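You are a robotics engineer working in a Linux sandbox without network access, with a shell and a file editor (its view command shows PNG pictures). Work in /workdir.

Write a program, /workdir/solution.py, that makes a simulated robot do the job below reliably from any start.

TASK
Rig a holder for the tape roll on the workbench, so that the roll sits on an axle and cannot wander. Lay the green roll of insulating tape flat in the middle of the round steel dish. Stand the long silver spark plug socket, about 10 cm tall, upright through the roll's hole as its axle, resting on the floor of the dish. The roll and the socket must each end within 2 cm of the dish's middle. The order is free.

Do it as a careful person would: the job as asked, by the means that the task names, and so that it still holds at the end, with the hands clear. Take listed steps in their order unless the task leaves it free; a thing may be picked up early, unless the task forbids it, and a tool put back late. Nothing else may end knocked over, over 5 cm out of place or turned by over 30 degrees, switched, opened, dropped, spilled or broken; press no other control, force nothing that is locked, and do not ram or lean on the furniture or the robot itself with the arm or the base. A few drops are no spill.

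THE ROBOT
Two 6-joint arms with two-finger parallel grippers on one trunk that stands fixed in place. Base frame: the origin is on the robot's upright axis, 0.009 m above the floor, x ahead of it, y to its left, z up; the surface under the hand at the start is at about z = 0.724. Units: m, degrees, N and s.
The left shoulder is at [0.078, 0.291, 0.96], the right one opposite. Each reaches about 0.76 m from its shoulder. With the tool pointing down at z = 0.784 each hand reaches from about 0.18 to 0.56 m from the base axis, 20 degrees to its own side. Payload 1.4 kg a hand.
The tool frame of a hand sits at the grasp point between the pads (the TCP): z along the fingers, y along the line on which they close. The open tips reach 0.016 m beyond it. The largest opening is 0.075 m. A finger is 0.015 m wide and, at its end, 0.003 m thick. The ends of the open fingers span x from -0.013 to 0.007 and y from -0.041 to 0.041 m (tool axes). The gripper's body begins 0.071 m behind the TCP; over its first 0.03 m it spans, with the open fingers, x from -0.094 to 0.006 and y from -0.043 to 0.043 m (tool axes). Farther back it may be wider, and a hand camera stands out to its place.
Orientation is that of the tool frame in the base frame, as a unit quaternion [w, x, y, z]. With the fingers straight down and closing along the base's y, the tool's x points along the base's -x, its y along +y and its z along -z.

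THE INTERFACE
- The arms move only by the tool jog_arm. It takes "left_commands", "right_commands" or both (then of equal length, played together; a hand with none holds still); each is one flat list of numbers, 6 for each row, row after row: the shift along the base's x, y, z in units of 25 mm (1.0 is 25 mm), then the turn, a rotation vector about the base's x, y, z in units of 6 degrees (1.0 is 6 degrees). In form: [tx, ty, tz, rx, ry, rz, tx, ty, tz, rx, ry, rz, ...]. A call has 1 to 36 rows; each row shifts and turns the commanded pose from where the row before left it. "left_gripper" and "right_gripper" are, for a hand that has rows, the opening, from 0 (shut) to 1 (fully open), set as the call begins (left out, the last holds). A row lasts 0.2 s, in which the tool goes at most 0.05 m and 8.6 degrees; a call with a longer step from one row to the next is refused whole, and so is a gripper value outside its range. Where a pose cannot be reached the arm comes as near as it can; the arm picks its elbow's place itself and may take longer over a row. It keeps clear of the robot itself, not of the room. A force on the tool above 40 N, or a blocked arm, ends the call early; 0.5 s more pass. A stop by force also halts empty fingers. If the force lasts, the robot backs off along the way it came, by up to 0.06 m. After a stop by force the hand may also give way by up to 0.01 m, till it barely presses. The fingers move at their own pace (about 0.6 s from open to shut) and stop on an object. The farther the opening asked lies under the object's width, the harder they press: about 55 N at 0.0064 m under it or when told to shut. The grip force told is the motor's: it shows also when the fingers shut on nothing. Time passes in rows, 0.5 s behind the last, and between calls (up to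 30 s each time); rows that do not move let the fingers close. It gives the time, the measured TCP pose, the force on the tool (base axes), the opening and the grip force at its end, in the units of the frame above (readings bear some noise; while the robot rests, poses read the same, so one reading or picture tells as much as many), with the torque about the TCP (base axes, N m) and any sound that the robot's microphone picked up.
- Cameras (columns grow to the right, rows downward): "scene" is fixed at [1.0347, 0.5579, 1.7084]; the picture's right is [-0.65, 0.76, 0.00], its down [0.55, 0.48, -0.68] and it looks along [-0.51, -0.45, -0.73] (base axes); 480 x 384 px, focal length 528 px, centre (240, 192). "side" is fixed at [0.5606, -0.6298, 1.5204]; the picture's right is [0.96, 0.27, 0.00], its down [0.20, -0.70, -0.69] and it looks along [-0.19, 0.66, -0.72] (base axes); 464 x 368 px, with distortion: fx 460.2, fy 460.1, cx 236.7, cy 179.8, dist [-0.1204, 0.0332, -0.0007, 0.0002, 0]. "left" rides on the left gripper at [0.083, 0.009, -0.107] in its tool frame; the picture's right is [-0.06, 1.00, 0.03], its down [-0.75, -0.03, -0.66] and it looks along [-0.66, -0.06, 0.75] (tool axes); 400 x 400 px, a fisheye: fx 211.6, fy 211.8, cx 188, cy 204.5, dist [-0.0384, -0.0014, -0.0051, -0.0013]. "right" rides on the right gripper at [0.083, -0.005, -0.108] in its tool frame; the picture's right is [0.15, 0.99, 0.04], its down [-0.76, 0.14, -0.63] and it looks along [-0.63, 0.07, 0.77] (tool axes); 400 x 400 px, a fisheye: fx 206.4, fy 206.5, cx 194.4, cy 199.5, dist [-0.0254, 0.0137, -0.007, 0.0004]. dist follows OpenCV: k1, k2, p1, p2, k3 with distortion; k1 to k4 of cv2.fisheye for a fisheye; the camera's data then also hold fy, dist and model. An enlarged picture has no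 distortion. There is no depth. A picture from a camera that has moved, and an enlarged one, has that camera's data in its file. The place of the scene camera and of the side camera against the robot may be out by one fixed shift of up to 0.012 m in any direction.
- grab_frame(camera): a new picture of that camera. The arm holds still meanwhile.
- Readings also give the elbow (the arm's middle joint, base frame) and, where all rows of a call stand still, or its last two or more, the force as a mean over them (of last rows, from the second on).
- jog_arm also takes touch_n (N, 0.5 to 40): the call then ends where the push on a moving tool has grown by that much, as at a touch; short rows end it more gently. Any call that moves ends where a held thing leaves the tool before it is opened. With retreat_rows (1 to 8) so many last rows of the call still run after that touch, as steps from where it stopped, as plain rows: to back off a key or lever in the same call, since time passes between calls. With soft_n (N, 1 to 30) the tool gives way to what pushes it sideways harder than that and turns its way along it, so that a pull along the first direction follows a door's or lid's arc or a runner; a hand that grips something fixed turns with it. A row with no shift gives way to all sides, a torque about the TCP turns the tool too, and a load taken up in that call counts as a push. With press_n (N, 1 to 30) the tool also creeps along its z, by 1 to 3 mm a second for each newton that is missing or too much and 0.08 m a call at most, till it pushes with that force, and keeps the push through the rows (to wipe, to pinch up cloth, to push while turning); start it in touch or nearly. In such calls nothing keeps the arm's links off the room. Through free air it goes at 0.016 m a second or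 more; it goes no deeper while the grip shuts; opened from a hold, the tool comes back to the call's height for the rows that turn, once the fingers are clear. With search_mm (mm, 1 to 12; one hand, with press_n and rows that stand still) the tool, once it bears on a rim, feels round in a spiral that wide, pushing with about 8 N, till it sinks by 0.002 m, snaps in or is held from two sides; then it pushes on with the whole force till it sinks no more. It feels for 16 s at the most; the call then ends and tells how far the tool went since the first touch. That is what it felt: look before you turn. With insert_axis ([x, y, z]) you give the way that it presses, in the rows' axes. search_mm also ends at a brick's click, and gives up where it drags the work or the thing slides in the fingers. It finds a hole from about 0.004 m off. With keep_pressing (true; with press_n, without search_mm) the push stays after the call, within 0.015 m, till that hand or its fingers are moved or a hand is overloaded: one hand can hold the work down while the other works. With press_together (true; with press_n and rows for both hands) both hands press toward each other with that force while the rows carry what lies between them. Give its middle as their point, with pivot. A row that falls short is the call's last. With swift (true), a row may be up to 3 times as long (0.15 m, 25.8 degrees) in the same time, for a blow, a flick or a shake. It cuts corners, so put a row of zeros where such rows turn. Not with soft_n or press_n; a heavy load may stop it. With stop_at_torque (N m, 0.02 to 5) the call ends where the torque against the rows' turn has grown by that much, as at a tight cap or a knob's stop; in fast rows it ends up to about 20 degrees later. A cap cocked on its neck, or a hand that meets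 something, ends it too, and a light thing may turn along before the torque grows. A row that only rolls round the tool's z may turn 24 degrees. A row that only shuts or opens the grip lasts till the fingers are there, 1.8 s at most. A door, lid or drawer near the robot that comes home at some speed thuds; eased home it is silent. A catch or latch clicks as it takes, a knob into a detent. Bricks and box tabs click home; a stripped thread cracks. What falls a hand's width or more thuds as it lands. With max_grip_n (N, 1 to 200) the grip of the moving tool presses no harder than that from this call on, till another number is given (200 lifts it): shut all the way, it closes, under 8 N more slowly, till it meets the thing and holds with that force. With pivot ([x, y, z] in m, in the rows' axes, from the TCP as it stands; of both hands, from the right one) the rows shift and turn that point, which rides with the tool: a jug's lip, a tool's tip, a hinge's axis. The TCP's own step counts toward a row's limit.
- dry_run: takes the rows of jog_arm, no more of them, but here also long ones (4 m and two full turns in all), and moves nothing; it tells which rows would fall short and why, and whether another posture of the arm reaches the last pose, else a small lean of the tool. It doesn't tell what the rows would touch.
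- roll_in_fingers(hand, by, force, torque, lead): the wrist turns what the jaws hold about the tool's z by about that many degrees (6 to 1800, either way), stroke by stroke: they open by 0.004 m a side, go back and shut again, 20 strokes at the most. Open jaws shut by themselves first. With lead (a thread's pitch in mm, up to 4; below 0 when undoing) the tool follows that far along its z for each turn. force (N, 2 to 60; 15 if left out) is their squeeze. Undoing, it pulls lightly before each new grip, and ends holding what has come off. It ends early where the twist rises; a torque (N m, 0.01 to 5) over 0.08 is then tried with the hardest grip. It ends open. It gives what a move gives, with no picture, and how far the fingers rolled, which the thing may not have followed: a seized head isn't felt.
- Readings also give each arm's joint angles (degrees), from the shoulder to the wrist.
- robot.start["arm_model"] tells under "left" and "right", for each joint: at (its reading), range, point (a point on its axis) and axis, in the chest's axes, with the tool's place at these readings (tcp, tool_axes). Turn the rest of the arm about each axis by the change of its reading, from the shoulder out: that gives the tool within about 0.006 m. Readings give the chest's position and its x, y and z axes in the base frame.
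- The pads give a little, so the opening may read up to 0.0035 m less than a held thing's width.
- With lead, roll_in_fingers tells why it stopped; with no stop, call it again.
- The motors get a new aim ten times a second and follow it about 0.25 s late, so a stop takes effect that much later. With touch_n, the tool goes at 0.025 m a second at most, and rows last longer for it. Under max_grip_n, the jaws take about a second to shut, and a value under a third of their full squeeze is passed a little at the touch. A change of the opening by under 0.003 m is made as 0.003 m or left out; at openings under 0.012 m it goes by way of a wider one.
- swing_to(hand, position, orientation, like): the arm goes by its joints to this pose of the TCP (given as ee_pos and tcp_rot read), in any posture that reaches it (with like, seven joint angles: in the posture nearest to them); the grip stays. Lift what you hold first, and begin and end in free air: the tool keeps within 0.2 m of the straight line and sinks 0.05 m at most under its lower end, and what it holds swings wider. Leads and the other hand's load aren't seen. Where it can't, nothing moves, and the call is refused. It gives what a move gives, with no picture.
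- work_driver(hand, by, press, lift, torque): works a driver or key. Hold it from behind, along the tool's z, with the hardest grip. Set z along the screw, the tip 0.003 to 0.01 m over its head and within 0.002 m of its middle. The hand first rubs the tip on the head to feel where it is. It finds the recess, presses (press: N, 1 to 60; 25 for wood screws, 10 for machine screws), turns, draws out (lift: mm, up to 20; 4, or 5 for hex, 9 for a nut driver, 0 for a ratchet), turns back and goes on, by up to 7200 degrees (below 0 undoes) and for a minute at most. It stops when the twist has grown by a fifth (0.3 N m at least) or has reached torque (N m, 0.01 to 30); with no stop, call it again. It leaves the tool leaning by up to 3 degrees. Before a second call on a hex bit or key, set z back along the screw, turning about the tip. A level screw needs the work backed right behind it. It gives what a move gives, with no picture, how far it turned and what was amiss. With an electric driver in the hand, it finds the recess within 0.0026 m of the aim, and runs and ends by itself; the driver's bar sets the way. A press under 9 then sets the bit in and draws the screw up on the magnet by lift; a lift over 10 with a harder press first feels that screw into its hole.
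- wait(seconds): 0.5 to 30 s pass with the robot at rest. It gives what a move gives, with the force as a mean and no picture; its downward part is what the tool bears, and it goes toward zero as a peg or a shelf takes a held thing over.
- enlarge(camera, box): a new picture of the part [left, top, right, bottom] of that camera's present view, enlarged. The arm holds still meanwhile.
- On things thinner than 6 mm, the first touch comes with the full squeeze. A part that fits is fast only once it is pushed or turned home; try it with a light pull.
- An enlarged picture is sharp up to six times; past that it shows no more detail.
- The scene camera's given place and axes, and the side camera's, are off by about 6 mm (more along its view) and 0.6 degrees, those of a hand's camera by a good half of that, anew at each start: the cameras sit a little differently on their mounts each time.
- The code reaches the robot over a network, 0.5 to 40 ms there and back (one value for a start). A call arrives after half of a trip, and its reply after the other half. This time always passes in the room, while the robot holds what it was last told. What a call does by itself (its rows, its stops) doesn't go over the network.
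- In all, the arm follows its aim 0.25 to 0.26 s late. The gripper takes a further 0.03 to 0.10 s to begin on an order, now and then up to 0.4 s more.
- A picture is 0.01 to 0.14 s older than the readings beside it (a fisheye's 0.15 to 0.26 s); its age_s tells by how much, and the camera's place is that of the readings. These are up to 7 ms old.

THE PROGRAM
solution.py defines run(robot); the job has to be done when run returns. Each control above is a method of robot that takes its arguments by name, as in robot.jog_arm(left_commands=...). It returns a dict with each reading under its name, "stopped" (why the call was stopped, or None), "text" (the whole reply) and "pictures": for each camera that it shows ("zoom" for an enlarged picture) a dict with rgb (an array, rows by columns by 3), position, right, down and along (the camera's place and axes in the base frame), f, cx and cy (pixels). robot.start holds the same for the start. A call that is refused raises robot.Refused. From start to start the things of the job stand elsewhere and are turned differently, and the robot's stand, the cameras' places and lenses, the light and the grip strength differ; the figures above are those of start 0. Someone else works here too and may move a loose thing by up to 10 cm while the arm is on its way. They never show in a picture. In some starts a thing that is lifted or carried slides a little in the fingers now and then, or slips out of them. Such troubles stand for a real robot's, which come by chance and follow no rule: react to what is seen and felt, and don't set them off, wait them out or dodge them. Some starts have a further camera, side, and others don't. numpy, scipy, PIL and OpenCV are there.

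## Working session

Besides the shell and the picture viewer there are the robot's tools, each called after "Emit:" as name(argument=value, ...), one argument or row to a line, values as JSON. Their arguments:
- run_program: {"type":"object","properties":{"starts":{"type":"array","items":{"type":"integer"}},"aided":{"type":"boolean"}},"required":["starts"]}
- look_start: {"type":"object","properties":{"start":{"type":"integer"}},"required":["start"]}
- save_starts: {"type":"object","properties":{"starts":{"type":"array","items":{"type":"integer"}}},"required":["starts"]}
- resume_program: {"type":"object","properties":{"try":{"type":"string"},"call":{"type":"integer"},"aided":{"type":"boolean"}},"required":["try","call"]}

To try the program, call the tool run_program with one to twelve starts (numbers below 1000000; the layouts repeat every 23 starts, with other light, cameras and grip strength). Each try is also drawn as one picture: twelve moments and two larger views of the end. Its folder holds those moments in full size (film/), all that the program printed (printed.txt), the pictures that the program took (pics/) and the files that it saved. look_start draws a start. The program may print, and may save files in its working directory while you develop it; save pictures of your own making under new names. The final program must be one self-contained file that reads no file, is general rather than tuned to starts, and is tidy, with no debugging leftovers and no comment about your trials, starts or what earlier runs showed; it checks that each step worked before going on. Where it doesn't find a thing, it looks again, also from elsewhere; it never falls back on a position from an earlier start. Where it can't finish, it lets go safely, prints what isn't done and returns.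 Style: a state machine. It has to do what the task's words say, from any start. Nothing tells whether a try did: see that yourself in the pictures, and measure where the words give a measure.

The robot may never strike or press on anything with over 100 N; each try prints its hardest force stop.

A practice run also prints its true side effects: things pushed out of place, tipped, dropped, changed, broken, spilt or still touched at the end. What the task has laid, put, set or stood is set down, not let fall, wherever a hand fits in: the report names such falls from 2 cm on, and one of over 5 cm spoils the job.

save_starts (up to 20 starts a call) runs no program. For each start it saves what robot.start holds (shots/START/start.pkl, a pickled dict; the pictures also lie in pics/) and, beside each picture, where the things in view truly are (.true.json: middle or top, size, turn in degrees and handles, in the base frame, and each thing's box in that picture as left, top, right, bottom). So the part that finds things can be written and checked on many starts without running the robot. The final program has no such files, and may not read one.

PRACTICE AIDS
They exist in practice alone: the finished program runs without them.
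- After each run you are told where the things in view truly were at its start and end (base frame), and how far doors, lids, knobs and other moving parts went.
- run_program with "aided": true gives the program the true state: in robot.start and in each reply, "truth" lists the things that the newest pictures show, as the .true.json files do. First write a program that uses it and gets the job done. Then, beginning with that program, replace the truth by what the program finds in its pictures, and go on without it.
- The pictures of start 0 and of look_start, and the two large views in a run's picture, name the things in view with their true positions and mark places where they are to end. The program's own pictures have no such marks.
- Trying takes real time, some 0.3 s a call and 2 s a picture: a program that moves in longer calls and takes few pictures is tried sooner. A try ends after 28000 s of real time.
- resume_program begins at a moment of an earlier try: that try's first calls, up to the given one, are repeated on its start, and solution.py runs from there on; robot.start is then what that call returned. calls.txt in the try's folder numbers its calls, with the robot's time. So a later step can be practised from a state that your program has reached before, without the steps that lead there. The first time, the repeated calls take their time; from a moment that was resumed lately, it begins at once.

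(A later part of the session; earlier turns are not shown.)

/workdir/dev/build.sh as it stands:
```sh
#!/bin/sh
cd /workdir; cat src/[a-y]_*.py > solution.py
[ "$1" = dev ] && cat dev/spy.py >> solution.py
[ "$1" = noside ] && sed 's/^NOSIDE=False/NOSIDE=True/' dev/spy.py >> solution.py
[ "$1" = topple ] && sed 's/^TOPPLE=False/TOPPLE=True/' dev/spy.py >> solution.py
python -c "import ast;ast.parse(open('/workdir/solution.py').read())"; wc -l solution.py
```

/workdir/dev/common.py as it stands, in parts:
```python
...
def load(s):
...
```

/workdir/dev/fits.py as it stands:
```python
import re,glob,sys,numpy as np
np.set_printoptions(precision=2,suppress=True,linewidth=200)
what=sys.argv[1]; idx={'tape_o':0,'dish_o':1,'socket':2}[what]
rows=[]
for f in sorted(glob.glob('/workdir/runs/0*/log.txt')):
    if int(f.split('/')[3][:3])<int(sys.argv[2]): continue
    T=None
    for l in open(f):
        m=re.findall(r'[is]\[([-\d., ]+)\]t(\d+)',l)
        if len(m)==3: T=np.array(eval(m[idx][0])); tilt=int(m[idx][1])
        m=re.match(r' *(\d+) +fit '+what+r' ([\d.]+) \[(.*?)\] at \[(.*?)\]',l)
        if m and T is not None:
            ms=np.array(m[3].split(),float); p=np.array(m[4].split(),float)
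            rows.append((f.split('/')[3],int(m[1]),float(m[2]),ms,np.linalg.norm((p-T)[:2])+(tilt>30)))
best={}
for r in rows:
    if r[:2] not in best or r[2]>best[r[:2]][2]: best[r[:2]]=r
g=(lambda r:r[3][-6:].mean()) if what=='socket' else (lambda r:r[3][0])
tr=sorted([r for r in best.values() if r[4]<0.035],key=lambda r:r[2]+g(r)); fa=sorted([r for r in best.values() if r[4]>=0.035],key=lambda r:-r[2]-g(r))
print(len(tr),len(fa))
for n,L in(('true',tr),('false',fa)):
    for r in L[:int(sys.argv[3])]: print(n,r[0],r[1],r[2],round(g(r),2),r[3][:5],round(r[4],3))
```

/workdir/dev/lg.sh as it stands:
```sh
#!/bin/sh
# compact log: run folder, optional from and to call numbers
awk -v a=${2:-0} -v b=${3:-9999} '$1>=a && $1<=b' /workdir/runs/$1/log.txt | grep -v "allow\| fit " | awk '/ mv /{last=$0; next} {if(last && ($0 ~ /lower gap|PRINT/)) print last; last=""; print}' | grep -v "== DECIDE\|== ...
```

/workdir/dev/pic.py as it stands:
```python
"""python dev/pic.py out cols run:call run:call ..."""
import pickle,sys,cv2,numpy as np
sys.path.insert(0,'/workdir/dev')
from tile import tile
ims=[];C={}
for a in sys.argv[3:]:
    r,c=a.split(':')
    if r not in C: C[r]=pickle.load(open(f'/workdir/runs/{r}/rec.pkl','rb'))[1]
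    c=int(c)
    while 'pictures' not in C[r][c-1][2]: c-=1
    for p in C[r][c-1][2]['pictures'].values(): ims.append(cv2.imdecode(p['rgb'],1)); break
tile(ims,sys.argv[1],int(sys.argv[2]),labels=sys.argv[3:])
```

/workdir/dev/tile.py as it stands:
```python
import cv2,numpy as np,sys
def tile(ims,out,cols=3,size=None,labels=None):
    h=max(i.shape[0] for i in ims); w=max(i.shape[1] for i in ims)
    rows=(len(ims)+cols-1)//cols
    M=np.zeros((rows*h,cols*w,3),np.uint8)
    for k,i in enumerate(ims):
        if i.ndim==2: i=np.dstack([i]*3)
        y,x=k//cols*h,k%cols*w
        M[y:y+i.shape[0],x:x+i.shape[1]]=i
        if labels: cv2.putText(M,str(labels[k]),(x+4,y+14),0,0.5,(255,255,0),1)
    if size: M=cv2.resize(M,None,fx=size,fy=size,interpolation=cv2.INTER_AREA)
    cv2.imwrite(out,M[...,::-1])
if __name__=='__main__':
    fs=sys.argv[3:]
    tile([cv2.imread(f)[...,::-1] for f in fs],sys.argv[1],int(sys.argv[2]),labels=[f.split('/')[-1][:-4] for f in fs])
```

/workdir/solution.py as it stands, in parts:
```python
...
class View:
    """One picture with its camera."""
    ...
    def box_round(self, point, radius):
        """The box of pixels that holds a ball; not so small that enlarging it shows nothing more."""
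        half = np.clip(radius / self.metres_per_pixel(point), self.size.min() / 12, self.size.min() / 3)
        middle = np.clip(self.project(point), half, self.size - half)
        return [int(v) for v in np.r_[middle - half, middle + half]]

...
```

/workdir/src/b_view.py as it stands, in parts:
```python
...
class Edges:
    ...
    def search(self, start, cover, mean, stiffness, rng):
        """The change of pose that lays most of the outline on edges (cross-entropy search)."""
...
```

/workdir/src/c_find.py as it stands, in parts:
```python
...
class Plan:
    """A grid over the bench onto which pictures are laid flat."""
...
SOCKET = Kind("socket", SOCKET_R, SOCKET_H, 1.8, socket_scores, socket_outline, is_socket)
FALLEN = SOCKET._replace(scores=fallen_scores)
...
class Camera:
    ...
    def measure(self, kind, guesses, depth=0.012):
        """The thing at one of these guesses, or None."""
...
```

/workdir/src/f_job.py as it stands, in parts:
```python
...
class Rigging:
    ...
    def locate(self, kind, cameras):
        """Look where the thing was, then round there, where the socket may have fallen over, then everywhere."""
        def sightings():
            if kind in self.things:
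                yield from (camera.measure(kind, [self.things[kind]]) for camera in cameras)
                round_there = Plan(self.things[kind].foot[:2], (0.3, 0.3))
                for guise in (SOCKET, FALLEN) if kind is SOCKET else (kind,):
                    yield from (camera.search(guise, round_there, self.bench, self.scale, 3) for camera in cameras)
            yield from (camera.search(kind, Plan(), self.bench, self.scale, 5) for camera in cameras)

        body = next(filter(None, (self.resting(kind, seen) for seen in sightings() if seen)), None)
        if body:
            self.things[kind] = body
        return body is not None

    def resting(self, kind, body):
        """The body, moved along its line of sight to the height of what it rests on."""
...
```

```bash
cd /workdir && python - <<'E'
p='src/f_job.py'; s=open(p).read()
a=s.index("        def sightings():"); b=s.index("        body = next(filter(None")
s=s[:a]+'''        def sightings(known):
            if known:
                yield from (camera.measure(kind, [known]) for camera in cameras)
            plan = Plan(known.foot[:2], (0.3, 0.3)) if known else Plan()
            for guise in (SOCKET, FALLEN) if kind is SOCKET else (kind,):
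                yield from (camera.search(guise, plan, self.bench, self.scale, 3 if known else 5) for camera in cameras)
            if known:
                yield from (camera.search(kind, Plan(), self.bench, self.scale, 3) for camera in cameras)

'''+s[b:]
s=s.replace('''        body = next(filter(None, (self.resting(kind, seen) for seen in sightings() if seen)), None)
        if body:
            self.things[kind] = body
''','''        body = next(filter(None, sightings(self.things.get(kind))), None)
        if body:
            self.things[kind] = self.resting(kind, body)
''')
open(p,'w').write(s)
E
sed -i 's/g=(lambda r:r\[3\]\[-6:\].mean())/g=(lambda r:max(r[3][-6:].mean(),r[3][3:5].mean())-(r[3][:2].mean()<.2))/' dev/fits.py; python dev/fits.py socket 11 9
```

```text
195 465
true 012_start6 20 0.13 -0.8 [0.11 0.08 0.02 0.08 0.32] 0.005
true 014_start15 78 0.16 -0.82 [0.14 0.13 0.27 0.11 0.13] 0.016
true 014_start15 77 0.16 -0.81 [0.09 0.09 0.32 0.22 0.14] 0.008
true 012_start17 38 0.14 -0.78 [0.03 0.06 0.19 0.27 0.14] 0.018
true 012_start6 51 0.18 -0.74 [0.14 0.11 0.13 0.25 0.16] 0.025
true 012_start8 19 0.2 -0.75 [0.13 0.18 0.25 0.1  0.33] 0.012
true 014_start8 19 0.21 -0.73 [0.22 0.13 0.16 0.17 0.28] 0.018
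true 012_start17 78 0.25 0.18 [0.33 0.29 0.57 0.14 0.02] 0.017
true 011_start0 37 0.24 0.22 [0.12 0.5  0.36 0.35 0.08] 0.021
false 014_start15 168 0.54 0.86 [0.46 0.41 0.35 0.84 0.89] 0.229
false 014_start15 143 0.54 0.86 [0.45 0.4  0.33 0.85 0.86] 0.236
false 014_start8 212 0.46 0.9 [0.12 0.48 0.15 0.93 0.86] 2.498
false 014_start15 162 0.53 0.75 [0.45 0.4  0.41 0.79 0.71] 0.227
false 014_start15 233 0.56 0.72 [0.62 0.44 0.21 0.72 0.46] 0.307
false 014_start15 157 0.51 0.68 [0.45 0.48 0.25 0.61 0.75] 0.23
false 014_start15 132 0.55 0.62 [0.5  0.6  0.25 0.72 0.53] 0.233
false 014_start15 137 0.5 0.64 [0.44 0.38 0.33 0.77 0.51] 0.234
false 012_start1 68 0.37 0.56 [0.11 0.31 0.4  0.58 0.55] 0.168
```

```bash
cd /workdir && sh dev/build.sh topple
```

```text
1347 solution.py
```

Emit:
run_program(
  starts=[9,14,16,18,19,20],
  aided=true,
)

```text
start 9: the program ran to its end; ended at 303 s after 234 calls; force stops 0; side effects: socket tipped; picture: runs/015_start9/film.png
truly, at the start (base frame, m): insulating tape middle [0.391, -0.116, 0.788], turned 135.0 degrees; steel parts dish middle [0.686, 0.07, 0.8], turned 177.0 degrees; spark plug socket middle [0.475, 0.048, 0.828], turned -102.0 degrees; socket middle [0.397, -0.469, 0.793], turned -176.0 degrees; ratchet middle [0.314, -0.452, 0.794], turned -92.0 degrees
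truly, at the end (base frame, m): insulating tape middle [0.69, 0.069, 0.802], turned 168.0 degrees; steel parts dish middle [0.686, 0.07, 0.8], turned 177.0 degrees; spark plug socket middle [0.324, -0.11, 0.791], turned 166.0 degrees; socket middle [0.397, -0.469, 0.793], turned -176.0 degrees; ratchet middle [0.314, -0.452, 0.794], turned -92.0 degrees
truly, parts that move: spare jack stand release lever turns from 0 (shut) to 48 (open) degrees: -0 at the start, -0 to -0 on the way, -0 at the end
PICK: toppled on purpose
PICK: stopped in row 5 (left hand): the held thing left the tool; the commanded pose is now the measured one
SET_ASIDE: stopped in row 4 (left hand): the held thing left the tool; the commanded pose is now the measured one
PICK: the hand's camera does not find the socket
PICK: the hand's camera does not find the socket
PICK: the hand's camera does not find the socket
PICK: the hand's camera does not find the socket
PICK: the hand's camera does not find the socket
PICK: the hand's camera does not find the socket
PICK: the hand's camera does not find the socket
Not done: the socket does not stand through it there

start 14: the program ran to its end; ended at 341 s after 275 calls; force stops 0; side effects: socket tipped; picture: runs/015_start14/film.png
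truly, at the start (base frame, m): insulating tape middle [0.523, -0.206, 0.714], turned -142.0 degrees; steel parts dish middle [0.552, 0.167, 0.724], turned 87.0 degrees; spark plug socket middle [0.503, -0.017, 0.75], turned 154.0 degrees; ratchet middle [0.287, -0.396, 0.721], turned -159.0 degrees; extension bar middle [0.383, -0.507, 0.713], turned -177.0 degrees; socket middle [0.422, -0.365, 0.718], turned -158.0 degrees; new spark plug middle [0.296, -0.622, 0.717], turned -34.0 degrees; wire brush middle [0.177, -0.576, 0.724], turned -119.0 degrees; spark plug carton middle [0.3, -0.615, 0.714], turned -124.0 degrees; funnel middle [0.425, -0.606, 0.762], turned -112.0 degrees; lid middle [0.487, -0.693, 0.906], turned -132.0 degrees; spare jack stand release lever middle [0.293, -0.773, 0.868], turned to -0.0 degrees (shut 0.0, open 48.0); motor oil bottle middle [0.487, -0.693, 0.809], turned -132.0 degrees; spare jack stand post middle [0.31, -0.807, 0.892], slid to -0.0 (shut 0.0, open 0.123); new air filter middle [0.202, -0.709, 0.714], turned -114.0 degrees; spare jack stand middle [0.311, -0.808, 0.819], turned -120.0 degrees
truly, at the end (base frame, m): insulating tape middle [0.556, 0.165, 0.727], turned -116.0 degrees; steel parts dish middle [0.552, 0.167, 0.724], turned 87.0 degrees; spark plug socket middle [0.522, -0.055, 0.716], turned 43.0 degrees; ratchet middle [0.287, -0.396, 0.721], turned -159.0 degrees; extension bar middle [0.383, -0.507, 0.713], turned -177.0 degrees; socket middle [0.422, -0.365, 0.718], turned -158.0 degrees; new spark plug middle [0.296, -0.622, 0.717], turned -34.0 degrees; wire brush middle [0.177, -0.576, 0.724], turned -119.0 degrees; spark plug carton middle [0.3, -0.615, 0.714], turned -124.0 degrees;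 funnel middle [0.425, -0.606, 0.762], turned -112.0 degrees; lid middle [0.487, -0.693, 0.906], turned -132.0 degrees; spare jack stand release lever middle [0.293, -0.773, 0.868], turned to -0.0 degrees (shut 0.0, open 48.0); new air filter middle [0.202, -0.709, 0.714], turned -114.0 degrees; motor oil bottle middle [0.487, -0.693, 0.809], turned -132.0 degrees; spare jack stand post middle [0.31, -0.807, 0.892], slid to -0.0 (shut 0.0, open 0.123); spare jack stand middle [0.311, -0.808, 0.819], turned -120.0 degrees
truly, parts that move: spare jack stand release lever turns from 0 (shut) to 48 (open) degrees: -0 at the start, -0 to -0 on the way, -0 at the end; spare jack stand post slides from 0 (shut) to 123 (open) mm: -0 at the start, -0 to -0 on the way, -0 at the end; red mower front right wheel turns from 0 (shut) to 360 (open) degrees: -0 at the start, -0 to -0 on the way, -0 at the end
PICK: toppled on purpose
SET_ASIDE: the socket has come to rest too high
SET_ASIDE: the socket has come to rest too high
SET_ASIDE: the socket has come to rest too high
SET_ASIDE: the socket has come to rest too high
SET_ASIDE: the socket has come to rest too high
SET_ASIDE: the socket has come to rest too high
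SET_ASIDE: the socket has come to rest too high
SET_ASIDE: the socket has come to rest too high
SET_ASIDE: the socket has come to rest too high
Not done: the socket does not stand through it there

start 16: the program ran to its end; ended at 324 s after 212 calls; force stops 0; side effects: socket tipped; socket was dropped, not set down; spark plug socket was let fall 8 cm into its place; picture: runs/015_start16/film.png
truly, at the start (base frame, m): insulating tape middle [0.502, -0.232, 0.752], turned -147.0 degrees; steel parts dish middle [0.517, 0.195, 0.763], turned -61.0 degrees; spark plug socket middle [0.38, 0.028, 0.789], turned 2.0 degrees; ratchet middle [0.525, -0.501, 0.758], turned -92.0 degrees; socket middle [0.634, -0.426, 0.756], turned -44.0 degrees; extension bar middle [0.639, -0.562, 0.751], turned -131.0 degrees
truly, at the end (base frame, m): insulating tape middle [0.52, 0.197, 0.765], turned -107.0 degrees; steel parts dish middle [0.519, 0.194, 0.763], turned -59.0 degrees; spark plug socket middle [0.441, 0.099, 0.755], turned -33.0 degrees; ratchet middle [0.525, -0.501, 0.758], turned -92.0 degrees; socket middle [0.634, -0.426, 0.756], turned -44.0 degrees; extension bar middle [0.639, -0.562, 0.751], turned -131.0 degrees; new spark plug middle [0.562, -0.722, 0.754], turned -19.0 degrees; spark plug carton middle [0.565, -0.714, 0.751], turned -109.0 degrees
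truly, parts that move: jack stand release lever turns from 0 (shut) to 48 (open) degrees: -0 at the start, -0 to -0 on the way, -0 at the end; jack stand post slides from 0 (shut) to 127 (open) mm: 25.1 at the start, 25.1 to 25.1 on the way, 25.1 at the end
PICK: toppled on purpose
PICK: the hand's camera does not find the socket
PICK: the socket is not where it was
PICK: the hand's camera does not find the socket
PICK: the hand's camera does not find the socket
PICK: the hand's camera does not find the socket
PICK: the hand's camera does not find the socket
PICK: the socket is not where it was
PICK: the hand's camera does not find the socket
PICK: stopped in row 7 (left hand): the held thing left the tool; the commanded pose is now the measured one
Not done: the socket does not stand through it there

start 18: the program ran to its end; ended at 394 s after 343 calls; force stops 0; side effects: socket tipped; picture: runs/015_start18/film.png
truly, at the start (base frame, m): insulating tape middle [0.656, -0.102, 0.74], turned -167.0 degrees; steel parts dish middle [0.695, 0.172, 0.752], turned 93.0 degrees; spark plug socket middle [0.467, 0.03, 0.777], turned 85.0 degrees; extension bar middle [0.346, -0.448, 0.741], turned -127.0 degrees; funnel middle [0.318, -0.631, 0.793], turned -152.0 degrees; ratchet middle [0.308, -0.355, 0.746], turned -130.0 degrees; socket middle [0.43, -0.362, 0.745], turned -111.0 degrees; lid middle [0.492, -0.72, 0.938], turned -88.0 degrees; new spark plug middle [0.192, -0.582, 0.743], turned -69.0 degrees; spark plug carton middle [0.2, -0.579, 0.739], turned -159.0 degrees; spare jack stand release lever middle [0.248, -0.746, 0.899], turned to -0.0 degrees (shut 0.0, open 48.0); motor oil bottle middle [0.492, -0.72, 0.838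], turned -88.0 degrees; spare jack stand post middle [0.261, -0.783, 0.925], slid to -0.0 (shut 0.0, open 0.127); spare jack stand middle [0.262, -0.784, 0.849], turned -127.0 degrees; new air filter middle [0.165, -0.673, 0.741], turned -150.0 degrees; wire brush middle [0.107, -0.56, 0.752], turned -152.0 degrees
truly, at the end (base frame, m): insulating tape middle [0.7, 0.172, 0.754], turned -154.0 degrees; steel parts dish middle [0.695, 0.172, 0.752], turned 93.0 degrees; spark plug socket middle [0.468, 0.031, 0.743], turned -46.0 degrees; ratchet middle [0.308, -0.355, 0.746], turned -130.0 degrees; extension bar middle [0.346, -0.448, 0.741], turned -127.0 degrees; new spark plug middle [0.192, -0.582, 0.743], turned -69.0 degrees; funnel middle [0.318, -0.631, 0.793], turned -152.0 degrees; spark plug carton middle [0.2, -0.579, 0.739], turned -159.0 degrees; socket middle [0.43, -0.362, 0.745], turned -111.0 degrees; spare jack stand release lever middle [0.248, -0.746, 0.899], turned to -0.0 degrees (shut 0.0, open 48.0); wire brush middle [0.107, -0.56, 0.752], turned -152.0 degrees; spare jack stand post middle [0.261, -0.783, 0.925], slid to -0.0 (shut 0.0, open 0.127); new air filter middle [0.165, -0.673, 0.741], turned -150.0 degrees; lid middle [0.492, -0.72, 0.938], turned -88.0 degrees; spare jack stand middle [0.262, -0.784, 0.849], turned -127.0 degrees; motor oil bottle middle [0.492, -0.72, 0.838], turned -88.0 degrees
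truly, parts that move: spare jack stand release lever turns from 0 (shut) to 48 (open) degrees: -0 at the start, -0 to -0 on the way, -0 at the end; spare jack stand post slides from 0 (shut) to 127 (open) mm: -0 at the start, -0 to -0 on the way, -0 at the end
PICK: stopped in row 6 (left hand): the held thing left the tool; the commanded pose is now the measured one
PICK: stopped in row 6 (left hand): the held thing left the tool; the commanded pose is now the measured one
PICK: stopped in row 7 (left hand): the held thing left the tool; the commanded pose is now the measured one
PICK: stopped in row 7 (left hand): the held thing left the tool; the commanded pose is now the measured one
PICK: stopped in row 6 (left hand): the held thing left the tool; the commanded pose is now the measured one
PICK: toppled on purpose
PICK: the socket lies the other way round
PICK: the hand's camera does not find the socket
PICK: the hand's camera does not find the socket
PICK: the hand's camera does not find the socket
Not done: the socket does not stand through it there

start 19: the program ran to its end; ended at 459 s after 275 calls; force stops 0; side effects: socket tipped; picture: runs/015_start19/film.png
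truly, at the start (base frame, m): insulating tape middle [0.736, -0.28, 0.797], turned 141.0 degrees; steel parts dish middle [0.598, 0.136, 0.809], turned 88.0 degrees; spark plug socket middle [0.533, -0.179, 0.837], turned -91.0 degrees
truly, at the end (base frame, m): insulating tape middle [0.601, 0.138, 0.812], turned 153.0 degrees; steel parts dish middle [0.598, 0.136, 0.809], turned 88.0 degrees; spark plug socket middle [0.521, -0.18, 0.8], turned 2.0 degrees
PICK: toppled on purpose
PICK: the hand's camera does not find the socket
PICK: the hand's camera does not find the socket
PICK: the hand's camera does not find the socket
PICK: the hand's camera does not find the socket
PICK: the hand's camera does not find the socket
PICK: the hand's camera does not find the socket
PICK: the hand's camera does not find the socket
PICK: the hand's camera does not find the socket
PICK: the hand's camera does not find the socket
Not done: the socket does not stand through it there

start 20: the program ran to its end; ended at 230 s after 205 calls; force stops 0; side effects: none; picture: runs/015_start20/film.png
truly, at the start (base frame, m): insulating tape middle [0.359, -0.02, 0.755], turned 152.0 degrees; steel parts dish middle [0.672, -0.014, 0.766], turned 72.0 degrees; spark plug socket middle [0.483, 0.084, 0.792], turned 78.0 degrees; socket middle [0.41, -0.319, 0.759], turned -173.0 degrees; ratchet middle [0.265, -0.306, 0.761], turned -147.0 degrees; extension bar middle [0.318, -0.407, 0.754], turned -128.0 degrees
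truly, at the end (base frame, m): insulating tape middle [0.676, -0.016, 0.768], turned 121.0 degrees; steel parts dish middle [0.672, -0.014, 0.766], turned 72.0 degrees; spark plug socket middle [0.678, -0.016, 0.806], turned -102.0 degrees; ratchet middle [0.265, -0.306, 0.761], turned -147.0 degrees; socket middle [0.41, -0.319, 0.759], turned -173.0 degrees; extension bar middle [0.318, -0.407, 0.754], turned -128.0 degrees; new spark plug middle [0.182, -0.499, 0.758], turned -55.0 degrees; spark plug carton middle [0.189, -0.495, 0.754], turned -145.0 degrees
truly, parts that move: jack stand post slides from 0 (shut) to 129 (open) mm: 25.4 at the start, 25.4 to 25.4 on the way, 25.4 at the end; spare jack stand release lever turns from 0 (shut) to 48 (open) degrees: -0 at the start, -0 to -0 on the way, -0 at the end; spare jack stand post slides from 0 (shut) to 129 (open) mm: -0 at the start, -0 to -0 on the way, -0 at the end; jack stand release lever turns from 0 (shut) to 48 (open) degrees: -0 at the start, -0 to -0 on the way, -0 at the end
PICK: toppled on purpose
PICK: the hand's camera does not find the socket
PICK: the hand's camera does not find the socket
PICK: the hand's camera does not find the socket
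Done: the roll lies in the middle of the dish and the socket stands through it.
```

```bash
cd /workdir && cp solution.py runs/015_solution.py; grep -v " fit " runs/015_start18/log.txt | awk '$1>=8 && $1<=34' | cut -c1-170; echo; dev/lg.sh 015_start18 35 150 | grep "grip\|lower gap\|mv\|things" | cut -c1-150
```

```text
  9  things {'tape roll': array([ 0.659, -0.094,  0.731]), 'dish': array([0.697, 0.183, 0.731]), 'socket': array([0.469, 0.039, 0.731])} 0.9291456088742984
  9 == DECIDE i[0.656, -0.102, 0.74]t0 s[0.695, 0.172, 0.752]t0 s[0.467, 0.03, 0.777]t0
 10  job 1.45 tape roll right (array([0.605, 0.024, 0.731]), array([0., 0., 1.]))
 10 == PICK i[0.656, -0.102, 0.74]t0 s[0.695, 0.172, 0.752]t0 s[0.467, 0.03, 0.777]t0
 11       mv l [0.274 0.48  0.975] lean 20 [-0.1 -0.2  1.5] [ 0.1  0.1 -0.1] [3.0, 1.2, 1.5] 0.075
 12       mv r [ 0.64  -0.1    0.884] lean 35 [-1.2 -0.1  3.7] [ 0.3 -0.7 -0. ] [5.3, 1.7, 1.8] 0.075
 15   correct tape roll offset [ 7.9  4.7 15.2] skew [-1.3  5.4  0.9]
 16       mv r [ 0.631 -0.105  0.885] lean 30 [ -9.7  -3.9 -11.1] [-0.5  1.9 -0.1] [15.0, 4.2, 0.7] 0.075
 17       mv r [ 0.654 -0.095  0.883] lean 44 [0.4 0.1 2.5] [ 0.  -0.3  0.1] [1.7, 0.9, -0.5] 0.075
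 21       mv r [ 0.654 -0.095  0.799] lean 44 [2.6 1.5 7.2] [ 0.2 -0.9 -0.1] [-3.4, -1.6, 2.5] 0.075
 23   correct tape roll offset [-1.9 -3.3 16.1] skew [-1.8  5.1  1.5]
 24       mv r [ 0.654 -0.095  0.789] lean 44 [ -4.9  -1.  -12.7] [-0.3  1.7  0. ] [8.0, 3.1, -3.0] 0.075
 25       mv r [ 0.654 -0.095  0.789] lean 44 [2.9 0.4 8.5] [ 0.4 -1.1  0.1] [-4.9, -1.2, -0.6] 0.075
 26       mv r [ 0.654 -0.095  0.789] lean 44 [ 0.2 -0.8  4.7] [-0.1 -0.5  0.1] [-8.0, -2.0, 0.9] 0.075
 27       mv r [ 0.654 -0.095  0.787] lean 44 [-0.2 -0.1 -0.7] [ 0.1  0.  -0.2] [-9.5, -2.0, 2.6] 0.075
 28       mv r [ 0.654 -0.095  0.779] lean 44 [3.3 0.8 4.1] [ 0.2 -0.8 -0.1] [-2.6, -0.4, 2.2] 0.075
 29       mv r [ 0.654 -0.095  0.776] lean 44 [ 0.5  1.  -0.1] [ 0.  -0.2 -0. ] [4.9, 1.9, 0.5] 0.075
 30       mv r [ 0.654 -0.095  0.769] lean 44 [-0.9 -0.5  0.4] [ 0.  -0.  -0.1] [0.2, 0.0, 0.8] 0.075
 31       mv r [ 0.654 -0.095  0.762] lean 44 [-0.9 -0.8 -3.1] [-0.2  0.5 -0.1] [-5.7, -2.5, 1.5] 0.075
 32       mv r [ 0.654 -0.095  0.752] lean 44 [1.2 0.6 0.5] [ 0.2 -0.3  0.3] [-4.6, -0.9, 2.6] 0.075
 33       mv r [ 0.654 -0.095  0.748] lean 44 [ 0.4 -0.9 -0. ] [-0.1 -0.  -0. ] [-0.2, 0.2, 2.1] 0.075
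 33   lower gap -1.0 i[0.656, -0.102, 0.74]t0 s[0.695, 0.172, 0.752]t0 s[0.467, 0.03, 0.777]t0
 34   grip 0.0585

 45       mv r [0.6   0.019 0.751] lean 44 [3.9 2.2 6.2] [ 0.4 -1.   0.1] [-7.8, -4.1, 3.8] 0.0568
 45   lower gap 29.7 i[0.613, 0.016, 0.741]t1 s[0.695, 0.172, 0.752]t0 s[0.467, 0.03, 0.777]t0
 46   grip 0.0746
 51  things {'tape roll': array([0.615, 0.026, 0.731]), 'dish': array([0.697, 0.184, 0.731]), 'socket': array([0.469, 0.039, 0.731])} 0.92914560887429
 71       mv l [0.61  0.029 0.748] lean 48 [-0.4  0.1  0.5] [-0.1  0.  -0. ] [-5.3, 2.5, 2.2] 0.075
 71   lower gap -0.5 i[0.612, 0.016, 0.74]t0 s[0.695, 0.172, 0.752]t0 s[0.467, 0.03, 0.777]t0
 72   grip 0.057
 74   grip 0.0748
 79  things {'tape roll': array([0.615, 0.027, 0.731]), 'dish': array([0.697, 0.183, 0.731]), 'socket': array([0.469, 0.039, 0.731])} 0.92914560887429
 97       mv l [0.611 0.03  0.748] lean 44 [0.8 0.3 0.2] [-0.1 -0.1  0.2] [-2.6, 0.6, 2.0] 0.0748
 97   lower gap -0.8 i[0.613, 0.017, 0.74]t0 s[0.695, 0.172, 0.752]t0 s[0.467, 0.03, 0.777]t0
 98   grip 0.0571
100   grip 0.0746
105  things {'tape roll': array([0.615, 0.037, 0.731]), 'dish': array([0.697, 0.183, 0.731]), 'socket': array([0.469, 0.039, 0.731])} 0.92914560887429
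122       mv l [0.61  0.04  0.749] lean 46 [-0.8 -1.5 -0.8] [0.1 0.  0. ] [2.7, -1.4, 0.1] 0.0746
122   lower gap -0.6 i[0.613, 0.027, 0.74]t0 s[0.695, 0.172, 0.752]t0 s[0.467, 0.03, 0.777]t0
123   grip 0.057
125   grip 0.075
129  things {'tape roll': array([0.618, 0.037, 0.731]), 'dish': array([0.697, 0.183, 0.731]), 'socket': array([0.469, 0.039, 0.731])} 0.92914560887429
147       mv l [0.613 0.04  0.748] lean 46 [1.4 0.2 1.4] [-0.1 -0.3 -0. ] [3.0, -1.6, 1.4] 0.075
147   lower gap 0.4 i[0.616, 0.027, 0.74]t0 s[0.695, 0.172, 0.752]t0 s[0.467, 0.03, 0.777]t0
148   grip 0.057
150   grip 0.0745
```

```bash
cd /workdir && grep -v " fit " runs/015_start18/log.txt | awk '($1>=34 && $1<=36) || ($1>=52 && $1<=75) || ($1>=168 && $1<=178)' | cut -c1-170; python - <<'E'
import pickle,numpy as np
np.set_printoptions(precision=2,suppress=True,linewidth=200)
st,rec=pickle.load(open('/workdir/runs/015_start18/rec.pkl','rb'))
for c in (72,73,99):
    n,k,r=rec[c-1]; print(n,{a:b for a,b in k.items() if 'comm' not in a}); print(r['text'][:700])
print(np.reshape(rec[72][1]['left_commands'],(-1,6)))
E
python dev/pic.py dev/t.png 4 015_start18:22 015_start18:56 015_start18:63 015_start18:77 015_start18:90 015_start18:103 015_start18:115 015_start18:180
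```

```text
 34   grip 0.0585
 35       mv r [ 0.655 -0.096  0.883] lean 44 [-1.9 -0.7 -6.6] [-0.4  1.1 -0. ] [1.3, 0.5, -4.2] 0.0585
 35 == DECIDE i[0.654, -0.102, 0.856]t1 s[0.695, 0.172, 0.752]t0 s[0.467, 0.03, 0.777]t0
 35 == SET_ASIDE i[0.654, -0.102, 0.856]t1 s[0.695, 0.172, 0.752]t0 s[0.467, 0.03, 0.777]t0
 36       mv r [0.601 0.02  0.883] lean 44 [0.4 1.2 3.1] [ 0.2 -0.3 -0. ] [6.2, 3.2, -1.2] 0.0568
 52  job 0.15 tape roll left None
 52 == PICK i[0.612, 0.016, 0.74]t0 s[0.695, 0.172, 0.752]t0 s[0.467, 0.03, 0.777]t0
 53       mv r [ 0.275 -0.48   0.975] lean 20 [-1.1  0.7  0.2] [ 0.2  0.1 -0.1] [-0.4, 2.0, -0.8] 0.0748
 54       mv l [0.615 0.026 0.884] lean 35 [-8.1  4.3 -3.1] [0.2 0.  0. ] [9.3, -3.9, 0.3] 0.075
 57   correct tape roll offset [  2.4 -16.1  12.5] skew [-0.8  3.8  0.6]
 58       mv l [0.603 0.046 0.885] lean 31 [-7.7  3.  -3.2] [-0.1  0.5 -0.1] [5.7, -3.6, -1.7] 0.075
 59       mv l [0.61  0.029 0.883] lean 48 [ 1.  -0.7  1.7] [-0.3 -0.5 -0.1] [1.9, 0.5, 0.1] 0.075
 62       mv l [0.61  0.029 0.805] lean 48 [-0.4 -1.1  3.5] [-0.2 -0.3  0. ] [-4.5, 3.7, 2.6] 0.075
 64   correct tape roll offset [ -6.  -18.   11.9] skew [-1.3  3.6  1.2]
 65       mv l [0.61  0.029 0.789] lean 48 [-0.6  1.6 -1.5] [ 0.2 -0.   0.3] [3.2, -1.7, 0.6] 0.075
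 66       mv l [0.61  0.029 0.78 ] lean 48 [-1.1  0.1 -1.4] [ 0.   0.3 -0.1] [-6.1, 2.8, 1.3] 0.075
 67       mv l [0.61  0.029 0.772] lean 48 [ 3.1 -1.8  3.2] [-0.5 -0.7 -0.1] [-6.8, 3.4, 3.4] 0.075
 68       mv l [0.61  0.029 0.768] lean 48 [-0.6 -0.5 -0.2] [-0.1 -0.  -0.1] [-3.6, 3.2, 4.1] 0.075
 69       mv l [0.61  0.029 0.761] lean 48 [-1.7  0.3 -2. ] [ 0.1  0.4 -0.1] [-4.0, 2.1, 2.2] 0.075
 70       mv l [0.61  0.029 0.752] lean 48 [-1.6  0.2 -1.6] [0.2 0.4 0.2] [0.9, -0.3, 0.3] 0.075
 71       mv l [0.61  0.029 0.748] lean 48 [-0.4  0.1  0.5] [-0.1  0.  -0. ] [-5.3, 2.5, 2.2] 0.075
 71   lower gap -0.5 i[0.612, 0.016, 0.74]t0 s[0.695, 0.172, 0.752]t0 s[0.467, 0.03, 0.777]t0
 72   grip 0.057
 73   !! stopped in row 6 (left hand): the held thing left the tool; the commanded pose is now the measured one {'stopped in row 6 (left hand)': 'the held thing left the 
 73 PRINT PICK: stopped in row 6 (left hand): the held thing left the tool; the commanded pose is now the measured one
 73 == WITHDRAW i[0.613, 0.017, 0.74]t0 s[0.695, 0.172, 0.752]t0 s[0.467, 0.03, 0.777]t0
 74   grip 0.0748
 75       mv l [0.611 0.03  0.883] lean 48 [-1.1  0.5 -5.2] [0.2 0.5 0. ] [8.6, -4.2, -1.7] 0.0748
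168       mv l [0.608 0.046 0.774] lean 44 [-1.9  0.8 -3. ] [0.3 0.5 0.1] [-1.8, 0.3, 2.2] 0.0745
169       mv l [0.608 0.046 0.764] lean 44 [ 0.5 -0.7  1.5] [-0.3 -0.  -0.2] [-3.8, 1.6, 1.7] 0.0745
170       mv l [0.608 0.046 0.759] lean 44 [ 0.4 -0.5  0.3] [-0.2  0.  -0.2] [-0.9, 0.1, 1.0] 0.0745
171       mv l [0.608 0.046 0.752] lean 44 [ 0.3 -0.6  0.6] [-0.2  0.  -0.2] [-0.3, 0.2, 2.3] 0.0745
172       mv l [0.608 0.046 0.748] lean 44 [0.8 0.  0.9] [-0.1 -0.6  0.2] [0.7, -0.4, 2.0] 0.0745
172   lower gap -0.1 i[0.611, 0.033, 0.74]t0 s[0.695, 0.172, 0.752]t0 s[0.467, 0.03, 0.777]t0
173   grip 0.058
174   !! stopped in row 6 (left hand): the held thing left the tool; the commanded pose is now the measured one {'stopped in row 6 (left hand)': 'the held thing left the 
174 PRINT PICK: stopped in row 6 (left hand): the held thing left the tool; the commanded pose is now the measured one
174 == WITHDRAW i[0.611, 0.037, 0.74]t0 s[0.695, 0.172, 0.752]t0 s[0.467, 0.03, 0.777]t0
175   grip 0.075
176       mv l [0.609 0.047 0.883] lean 44 [-1.8  0.7 -5.5] [0.3 0.7 0. ] [1.1, -0.3, -2.9] 0.075
177       mv l [0.319 0.194 0.975] lean 20 [0.7 0.1 4. ] [-0.5 -0.7 -0. ] [4.4, -2.2, 1.8] 0.075
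177 == SURVEY i[0.611, 0.037, 0.74]t0 s[0.695, 0.172, 0.752]t0 s[0.467, 0.03, 0.777]t0
jog_arm {'left_gripper': 0.0, 'max_grip_n': 30}
clock: 70.9
left_ee_pos: [0.6055, 0.01, 0.7607]
left_tcp_rot: [0.418, 0.247, 0.864, -0.135]
left_contact_force: [-1.8, 2.0, 1.6]
left_mean force: [-2.68, 1.45, 1.28]
left_ft_torque: [-0.02, 0.02, 0.0]
left_opening: 0.057
left_finger_force: 30.6
left_joint angles: [26.6, 60.7, 0.0, 78.3, -11.0, 84.3, -2.5]
left_elbow: [0.2841, 0.188, 1.0889]
right_ee_pos: [0.2714, -0.4824, 0.991]
right_tcp_rot: [0.197, 0.325, 0.921, -0.09]
right_contact_force: [-0.6, 1.4, 0.1]
right_mean force: [-0.42, 1.44, 0.29]
right_ft_torque: [-0.04, -0.03, 0.03]
right_opening: 0.0748
right_finger_force: 0.0
right_joint angles: [-39.4, -11.9, 0.0, 113.6, 53.3, 92.0, -1.0]
right_elbow: [0.034, -0.2781, 1.2181]
left joints
jog_arm {}
clock: 73.7
left_ee_pos: [0.6059, 0.0114, 0.8795]
left_tcp_rot: [0.416, 0.246, 0.865, -0.135]
left_contact_force: [-0.7, 0.8, 0.4]
left_ft_torque: [0.02, 0.01, 0.02]
left_opening: 0.0073
left_finger_force: 0.0
left_joint angles: [26.5, 47.9, 0.0, 73.0, 7.5, 84.3, -2.4]
left_elbow: [0.2531, 0.2041, 1.1371]
right_ee_pos: [0.2718, -0.482, 0.9913]
right_tcp_rot: [0.197, 0.324, 0.921, -0.09]
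right_contact_force: [0.3, -0.2, 0.0]
right_ft_torque: [0.03, -0.01, -0.01]
right_opening: 0.0748
right_finger_force: 0.1
right_joint angles: [-39.3, -11.9, 0.0, 113.6, 53.3, 91.9, -1.1]
right_elbow: [0.0332, -0.278, 1.218]
left joints allow a turn about the tool's z of: [110.0, -120.0]
chest position: [-0.0,
jog_arm {}
clock: 99.6
left_ee_pos: [0.6088, 0.0154, 0.8701]
left_tcp_rot: [0.387, 0.247, 0.88, -0.125]
left_contact_force: [-0.8, 1.1, 0.0]
left_ft_torque: [-0.01, 0.01, 0.03]
left_opening: 0.0122
left_finger_force: 0.0
left_joint angles: [26.1, 51.2, 0.0, 66.7, 14.5, 84.5, -2.7]
left_elbow: [0.263, 0.2009, 1.1251]
right_ee_pos: [0.2721, -0.4817, 0.991]
right_tcp_rot: [0.197, 0.323, 0.921, -0.09]
right_contact_force: [0.3, 0.5, -0.4]
right_ft_torque: [0.0, 0.0, 0.0]
right_opening: 0.0748
right_finger_force: 0.0
right_joint angles: [-39.3, -11.9, 0.0, 113.6, 53.3, 92.0, -1.0]
right_elbow: [0.0332, -0.278, 1.218]
left joints allow a turn about the tool's z of: [110.0, -120.0]
chest position: [-0.0, 0.00
[[ 0.07 -0.03  0.75 -0.04 -0.09  0.  ]
 [-0.    0.    0.76 -0.01 -0.01  0.  ]
 [ 0.01 -0.01  1.13 -0.02 -0.02  0.  ]
 [-0.01  0.    1.23 -0.01 -0.01  0.  ]
 [-0.01  0.01  1.1  -0.01 -0.01  0.  ]
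 [-0.01  0.    0.76 -0.01 -0.01  0.  ]
 [-0.    0.    0.27 -0.   -0.    0.  ]]
```

View /workdir/dev/t.png

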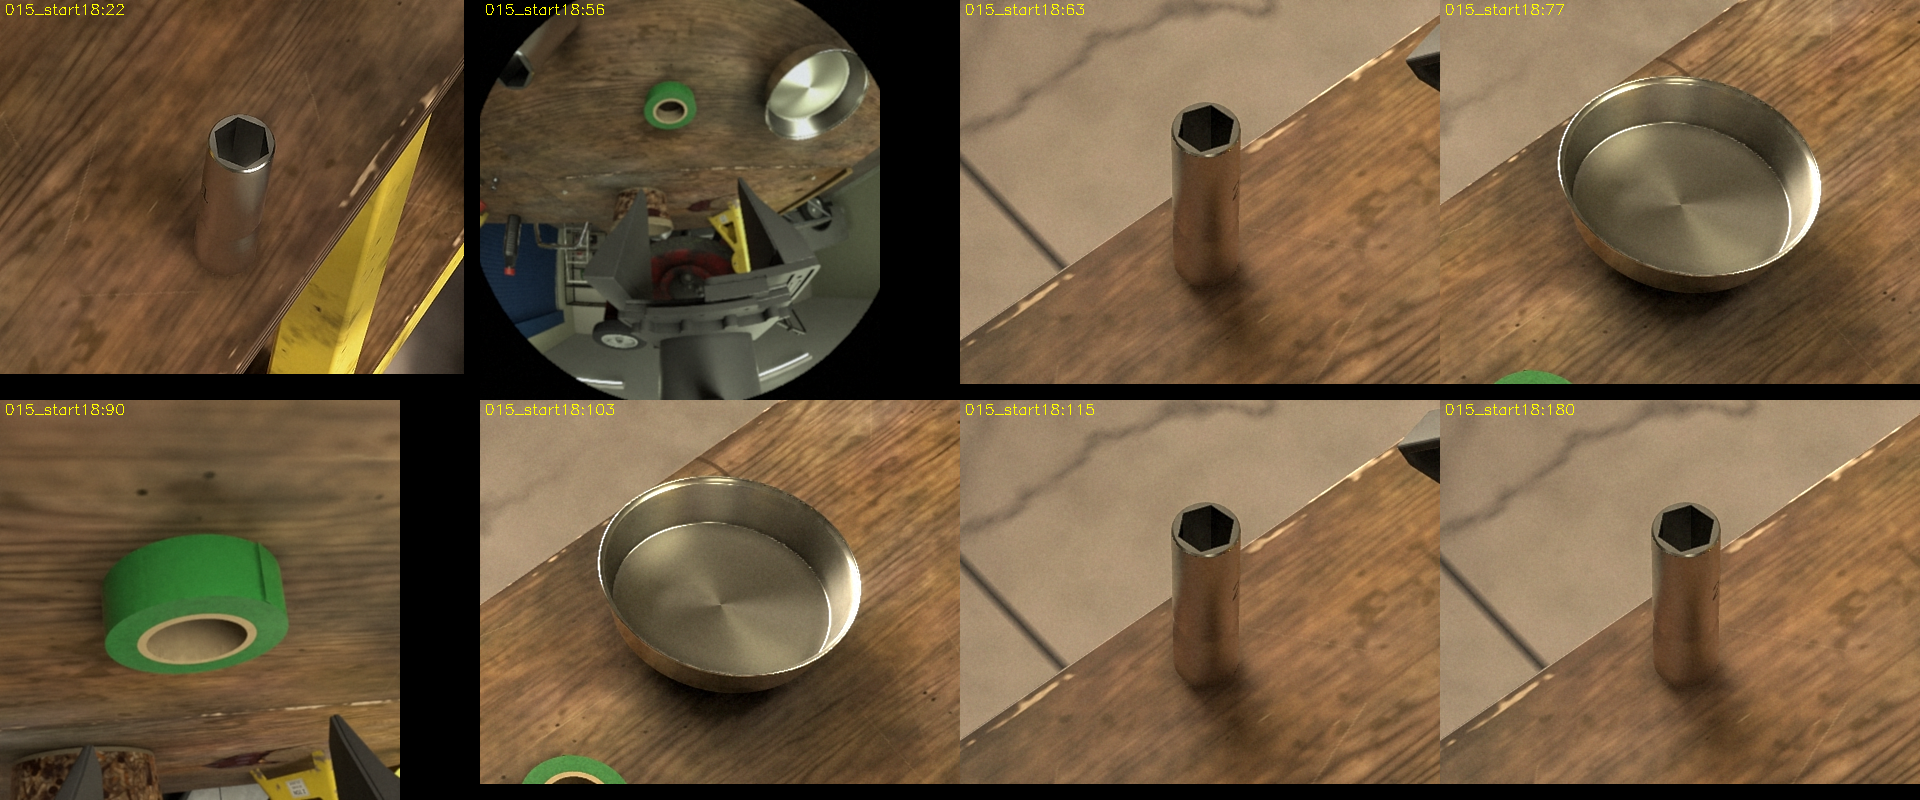

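```bash
cd /workdir && ls runs/015_start18/film; grep -v " fit " runs/015_start18/log.txt | awk '($1>=180 && $1<=204)' | grep "correct\|grip\|lower\|job" | cut -c1-170; grep " fit " runs/015_start18/log.txt | awk '$1==57 || $1==64 || $1==23 || $1==91' | cut -c1-200; python - <<'E'
import pickle,numpy as np
st,rec=pickle.load(open('/workdir/runs/015_start18/rec.pkl','rb'))
print([t for t in st['truth'] if 'tape' in t['name'] or 'dish' in t['name']])
print(rec[71][2].keys())
E
```

```text
00_0s.png
01_15s.png
02_49s.png
03_67s.png
04_97s.png
05_131s.png
06_175s.png
07_234s.png
08_276s.png
09_313s.png
10_360s.png
11_394s.png
181  job 0.11 tape roll left None
185   correct tape roll offset [ -4.3 -18.5  10. ] skew [-1.2  3.4  1.4]
191   correct tape roll offset [ -4.5 -16.5  11.1] skew [-1.4  3.5  1.6]
197   lower gap 0.9 i[0.611, 0.037, 0.74]t0 s[0.695, 0.172, 0.752]t0 s[0.467, 0.03, 0.777]t0
198   grip 0.058
203   correct dish offset [ -3.  -10.6  11.3] skew [-1.5  3.   1.8]
 23     fit tape_o 0.91 [0.96 0.89 0.95 0.88 0.88 0.96 0.56] at [ 0.649 -0.103  0.732] moved [-10.  -9.   1.] [0.  0.9]
 57     fit tape_o 0.88 [0.96 0.88 0.98 0.67 0.88 0.97 0.35] at [0.623 0.003 0.746] moved [  9.  -8. -10.] [-2.7  2.9]
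 57     fit tape_o 0.88 [0.96 0.88 0.98 0.67 0.88 0.97 0.35] at [0.623 0.003 0.746] moved [-1. -0.  2.] [-2.7  2.9]
 57     fit tape_o 0.88 [0.96 0.88 0.98 0.67 0.88 0.97 0.35] at [0.623 0.003 0.746] moved [-11.  10.  14.] [-2.7  2.9]
 57     fit tape_o 0.88 [0.96 0.88 0.98 0.67 0.88 0.97 0.35] at [0.623 0.003 0.746] moved [ 19. -15. -22.] [-2.7  2.9]
 64     fit tape_o 0.88 [0.94 0.86 0.96 0.76 0.86 0.96 0.35] at [0.606 0.023 0.731] moved [-9. -2. -0.] [0.6 0.5]
[{'name': 'insulating tape', 'centre': [0.656, -0.102, 0.74], 'size': [0.06, 0.06, 0.018], 'yaw': -167.0, 'tilt': 0, 'foot_top_z': [0.731, 0.75]}, {'name': 'steel parts dish', 'centre': [0.695, 0.172, 0.752], 'size': [0.144, 0.14, 0.04], 'yaw': 93.0, 'tilt': 0, 'foot_top_z': [0.731, 0.772]}]
dict_keys(['stopped', 'text', 'clock', 'left_ee_pos', 'left_tcp_rot', 'left_contact_force', 'left_mean force', 'left_ft_torque', 'left_opening', 'left_finger_force', 'left_joint angles', 'left_elbow', 'right_ee_pos', 'right_tcp_rot', 'right_contact_force', 'right_mean force', 'right_ft_torque', 'right_opening', 'right_finger_force', 'right_joint angles', 'right_elbow', "left joints allow a turn about the tool's z of", 'chest position', 'chest axes', 'truth'])
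```

```bash
cd /workdir && grep -n "^ *\(71\|72\|73\|97\|98\|99\|122\|123\|124\)\b" runs/015_start18/calls.txt | cut -c1-100; python - <<'E'
import cv2
ims=[cv2.imread(f'/workdir/runs/015_start18/film/{n}.png') for n in('03_67s','04_97s')]
print(ims[0].shape)
cv2.imwrite('/workdir/dev/t.png',cv2.hconcat(ims))
E
```

```text
71:71 68.0 s jog_arm
72:72 70.9 s jog_arm
73:73 73.7 s jog_arm
97:97 94.4 s jog_arm
98:98 97.1 s jog_arm
99:99 99.6 s jog_arm
122:122 119.8 s jog_arm
123:123 122.5 s jog_arm
124:124 124.8 s jog_arm
(400, 640, 3)
```

```bash
cd /workdir && cat src/[a-y]_*.py > solution.py && cat >> solution.py <<'E'

def run(robot):
    import pickle
    st=robot.start; out=[]
    for cam in ('left','scene','side'):
        p=robot.grab_frame(camera=cam)['pictures'][cam]
        v=View(p); z=robot.enlarge(camera=cam,box=v.box_round(np.array(st['left_ee_pos'])-[0,0,.015],0.06))['pictures']['zoom']
        out+=[p,z]
    pickle.dump((st,out),open('g.pkl','wb'))
    cv2.imwrite('g.png',cv2.hconcat([cv2.resize(p['rgb'][...,::-1],(500,int(500*p['rgb'].shape[0]/p['rgb'].shape[1])))[:396] if i>1 else cv2.resize(p['rgb'][...,::-1],(396,396)) for i,p in enumerate(out) if i in(0,1,3,5)]))
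E
```

```text
(no output)
```

Emit:
resume_program(
  try="015_start18",
  call=72,
  aided=true,
)

```text
start 18: the program ran to its end; ended at 71 s after 6 calls; force stops 0; side effects: insulating tape is still touched; picture: runs/016_start18/film.png
truly, at the start (base frame, m): insulating tape middle [0.656, -0.102, 0.74], turned -167.0 degrees; steel parts dish middle [0.695, 0.172, 0.752], turned 93.0 degrees; spark plug socket middle [0.467, 0.03, 0.777], turned 85.0 degrees; extension bar middle [0.346, -0.448, 0.741], turned -127.0 degrees; funnel middle [0.318, -0.631, 0.793], turned -152.0 degrees; ratchet middle [0.308, -0.355, 0.746], turned -130.0 degrees; socket middle [0.43, -0.362, 0.745], turned -111.0 degrees; lid middle [0.492, -0.72, 0.938], turned -88.0 degrees; new spark plug middle [0.192, -0.582, 0.743], turned -69.0 degrees; spark plug carton middle [0.2, -0.579, 0.739], turned -159.0 degrees; spare jack stand release lever middle [0.248, -0.746, 0.899], turned to -0.0 degrees (shut 0.0, open 48.0); motor oil bottle middle [0.492, -0.72, 0.838], turned -88.0 degrees; spare jack stand post middle [0.261, -0.783, 0.925], slid to -0.0 (shut 0.0, open 0.127); spare jack stand middle [0.262, -0.784, 0.849], turned -127.0 degrees; new air filter middle [0.165, -0.673, 0.741], turned -150.0 degrees; wire brush middle [0.107, -0.56, 0.752], turned -152.0 degrees
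truly, at the end (base frame, m): insulating tape middle [0.613, 0.017, 0.741], turned -169.0 degrees; steel parts dish middle [0.695, 0.172, 0.752], turned 93.0 degrees; spark plug socket middle [0.467, 0.03, 0.777], turned 85.0 degrees; extension bar middle [0.346, -0.448, 0.741], turned -127.0 degrees; ratchet middle [0.308, -0.355, 0.746], turned -130.0 degrees; new spark plug middle [0.192, -0.582, 0.743], turned -69.0 degrees; funnel middle [0.318, -0.631, 0.793], turned -152.0 degrees; spark plug carton middle [0.2, -0.579, 0.739], turned -159.0 degrees; spare jack stand release lever middle [0.248, -0.746, 0.899], turned to -0.0 degrees (shut 0.0, open 48.0); socket middle [0.43, -0.362, 0.745], turned -111.0 degrees; plastic tub middle [0.776, -0.243, 0.776], turned 153.0 degrees; spare jack stand post middle [0.261, -0.783, 0.925], slid to -0.0 (shut 0.0, open 0.127); wire brush middle [0.107, -0.56, 0.752], turned -152.0 degrees; lid middle [0.492, -0.72, 0.938], turned -88.0 degrees; new air filter middle [0.165, -0.673, 0.741], turned -150.0 degrees; spare jack stand middle [0.262, -0.784, 0.849], turned -127.0 degrees
truly, parts that move: spare jack stand release lever turns from 0 (shut) to 48 (open) degrees: -0 at the start, -0 to -0 on the way, -0 at the end; spare jack stand post slides from 0 (shut) to 127 (open) mm: -0 at the start, -0 to -0 on the way, -0 at the end
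```

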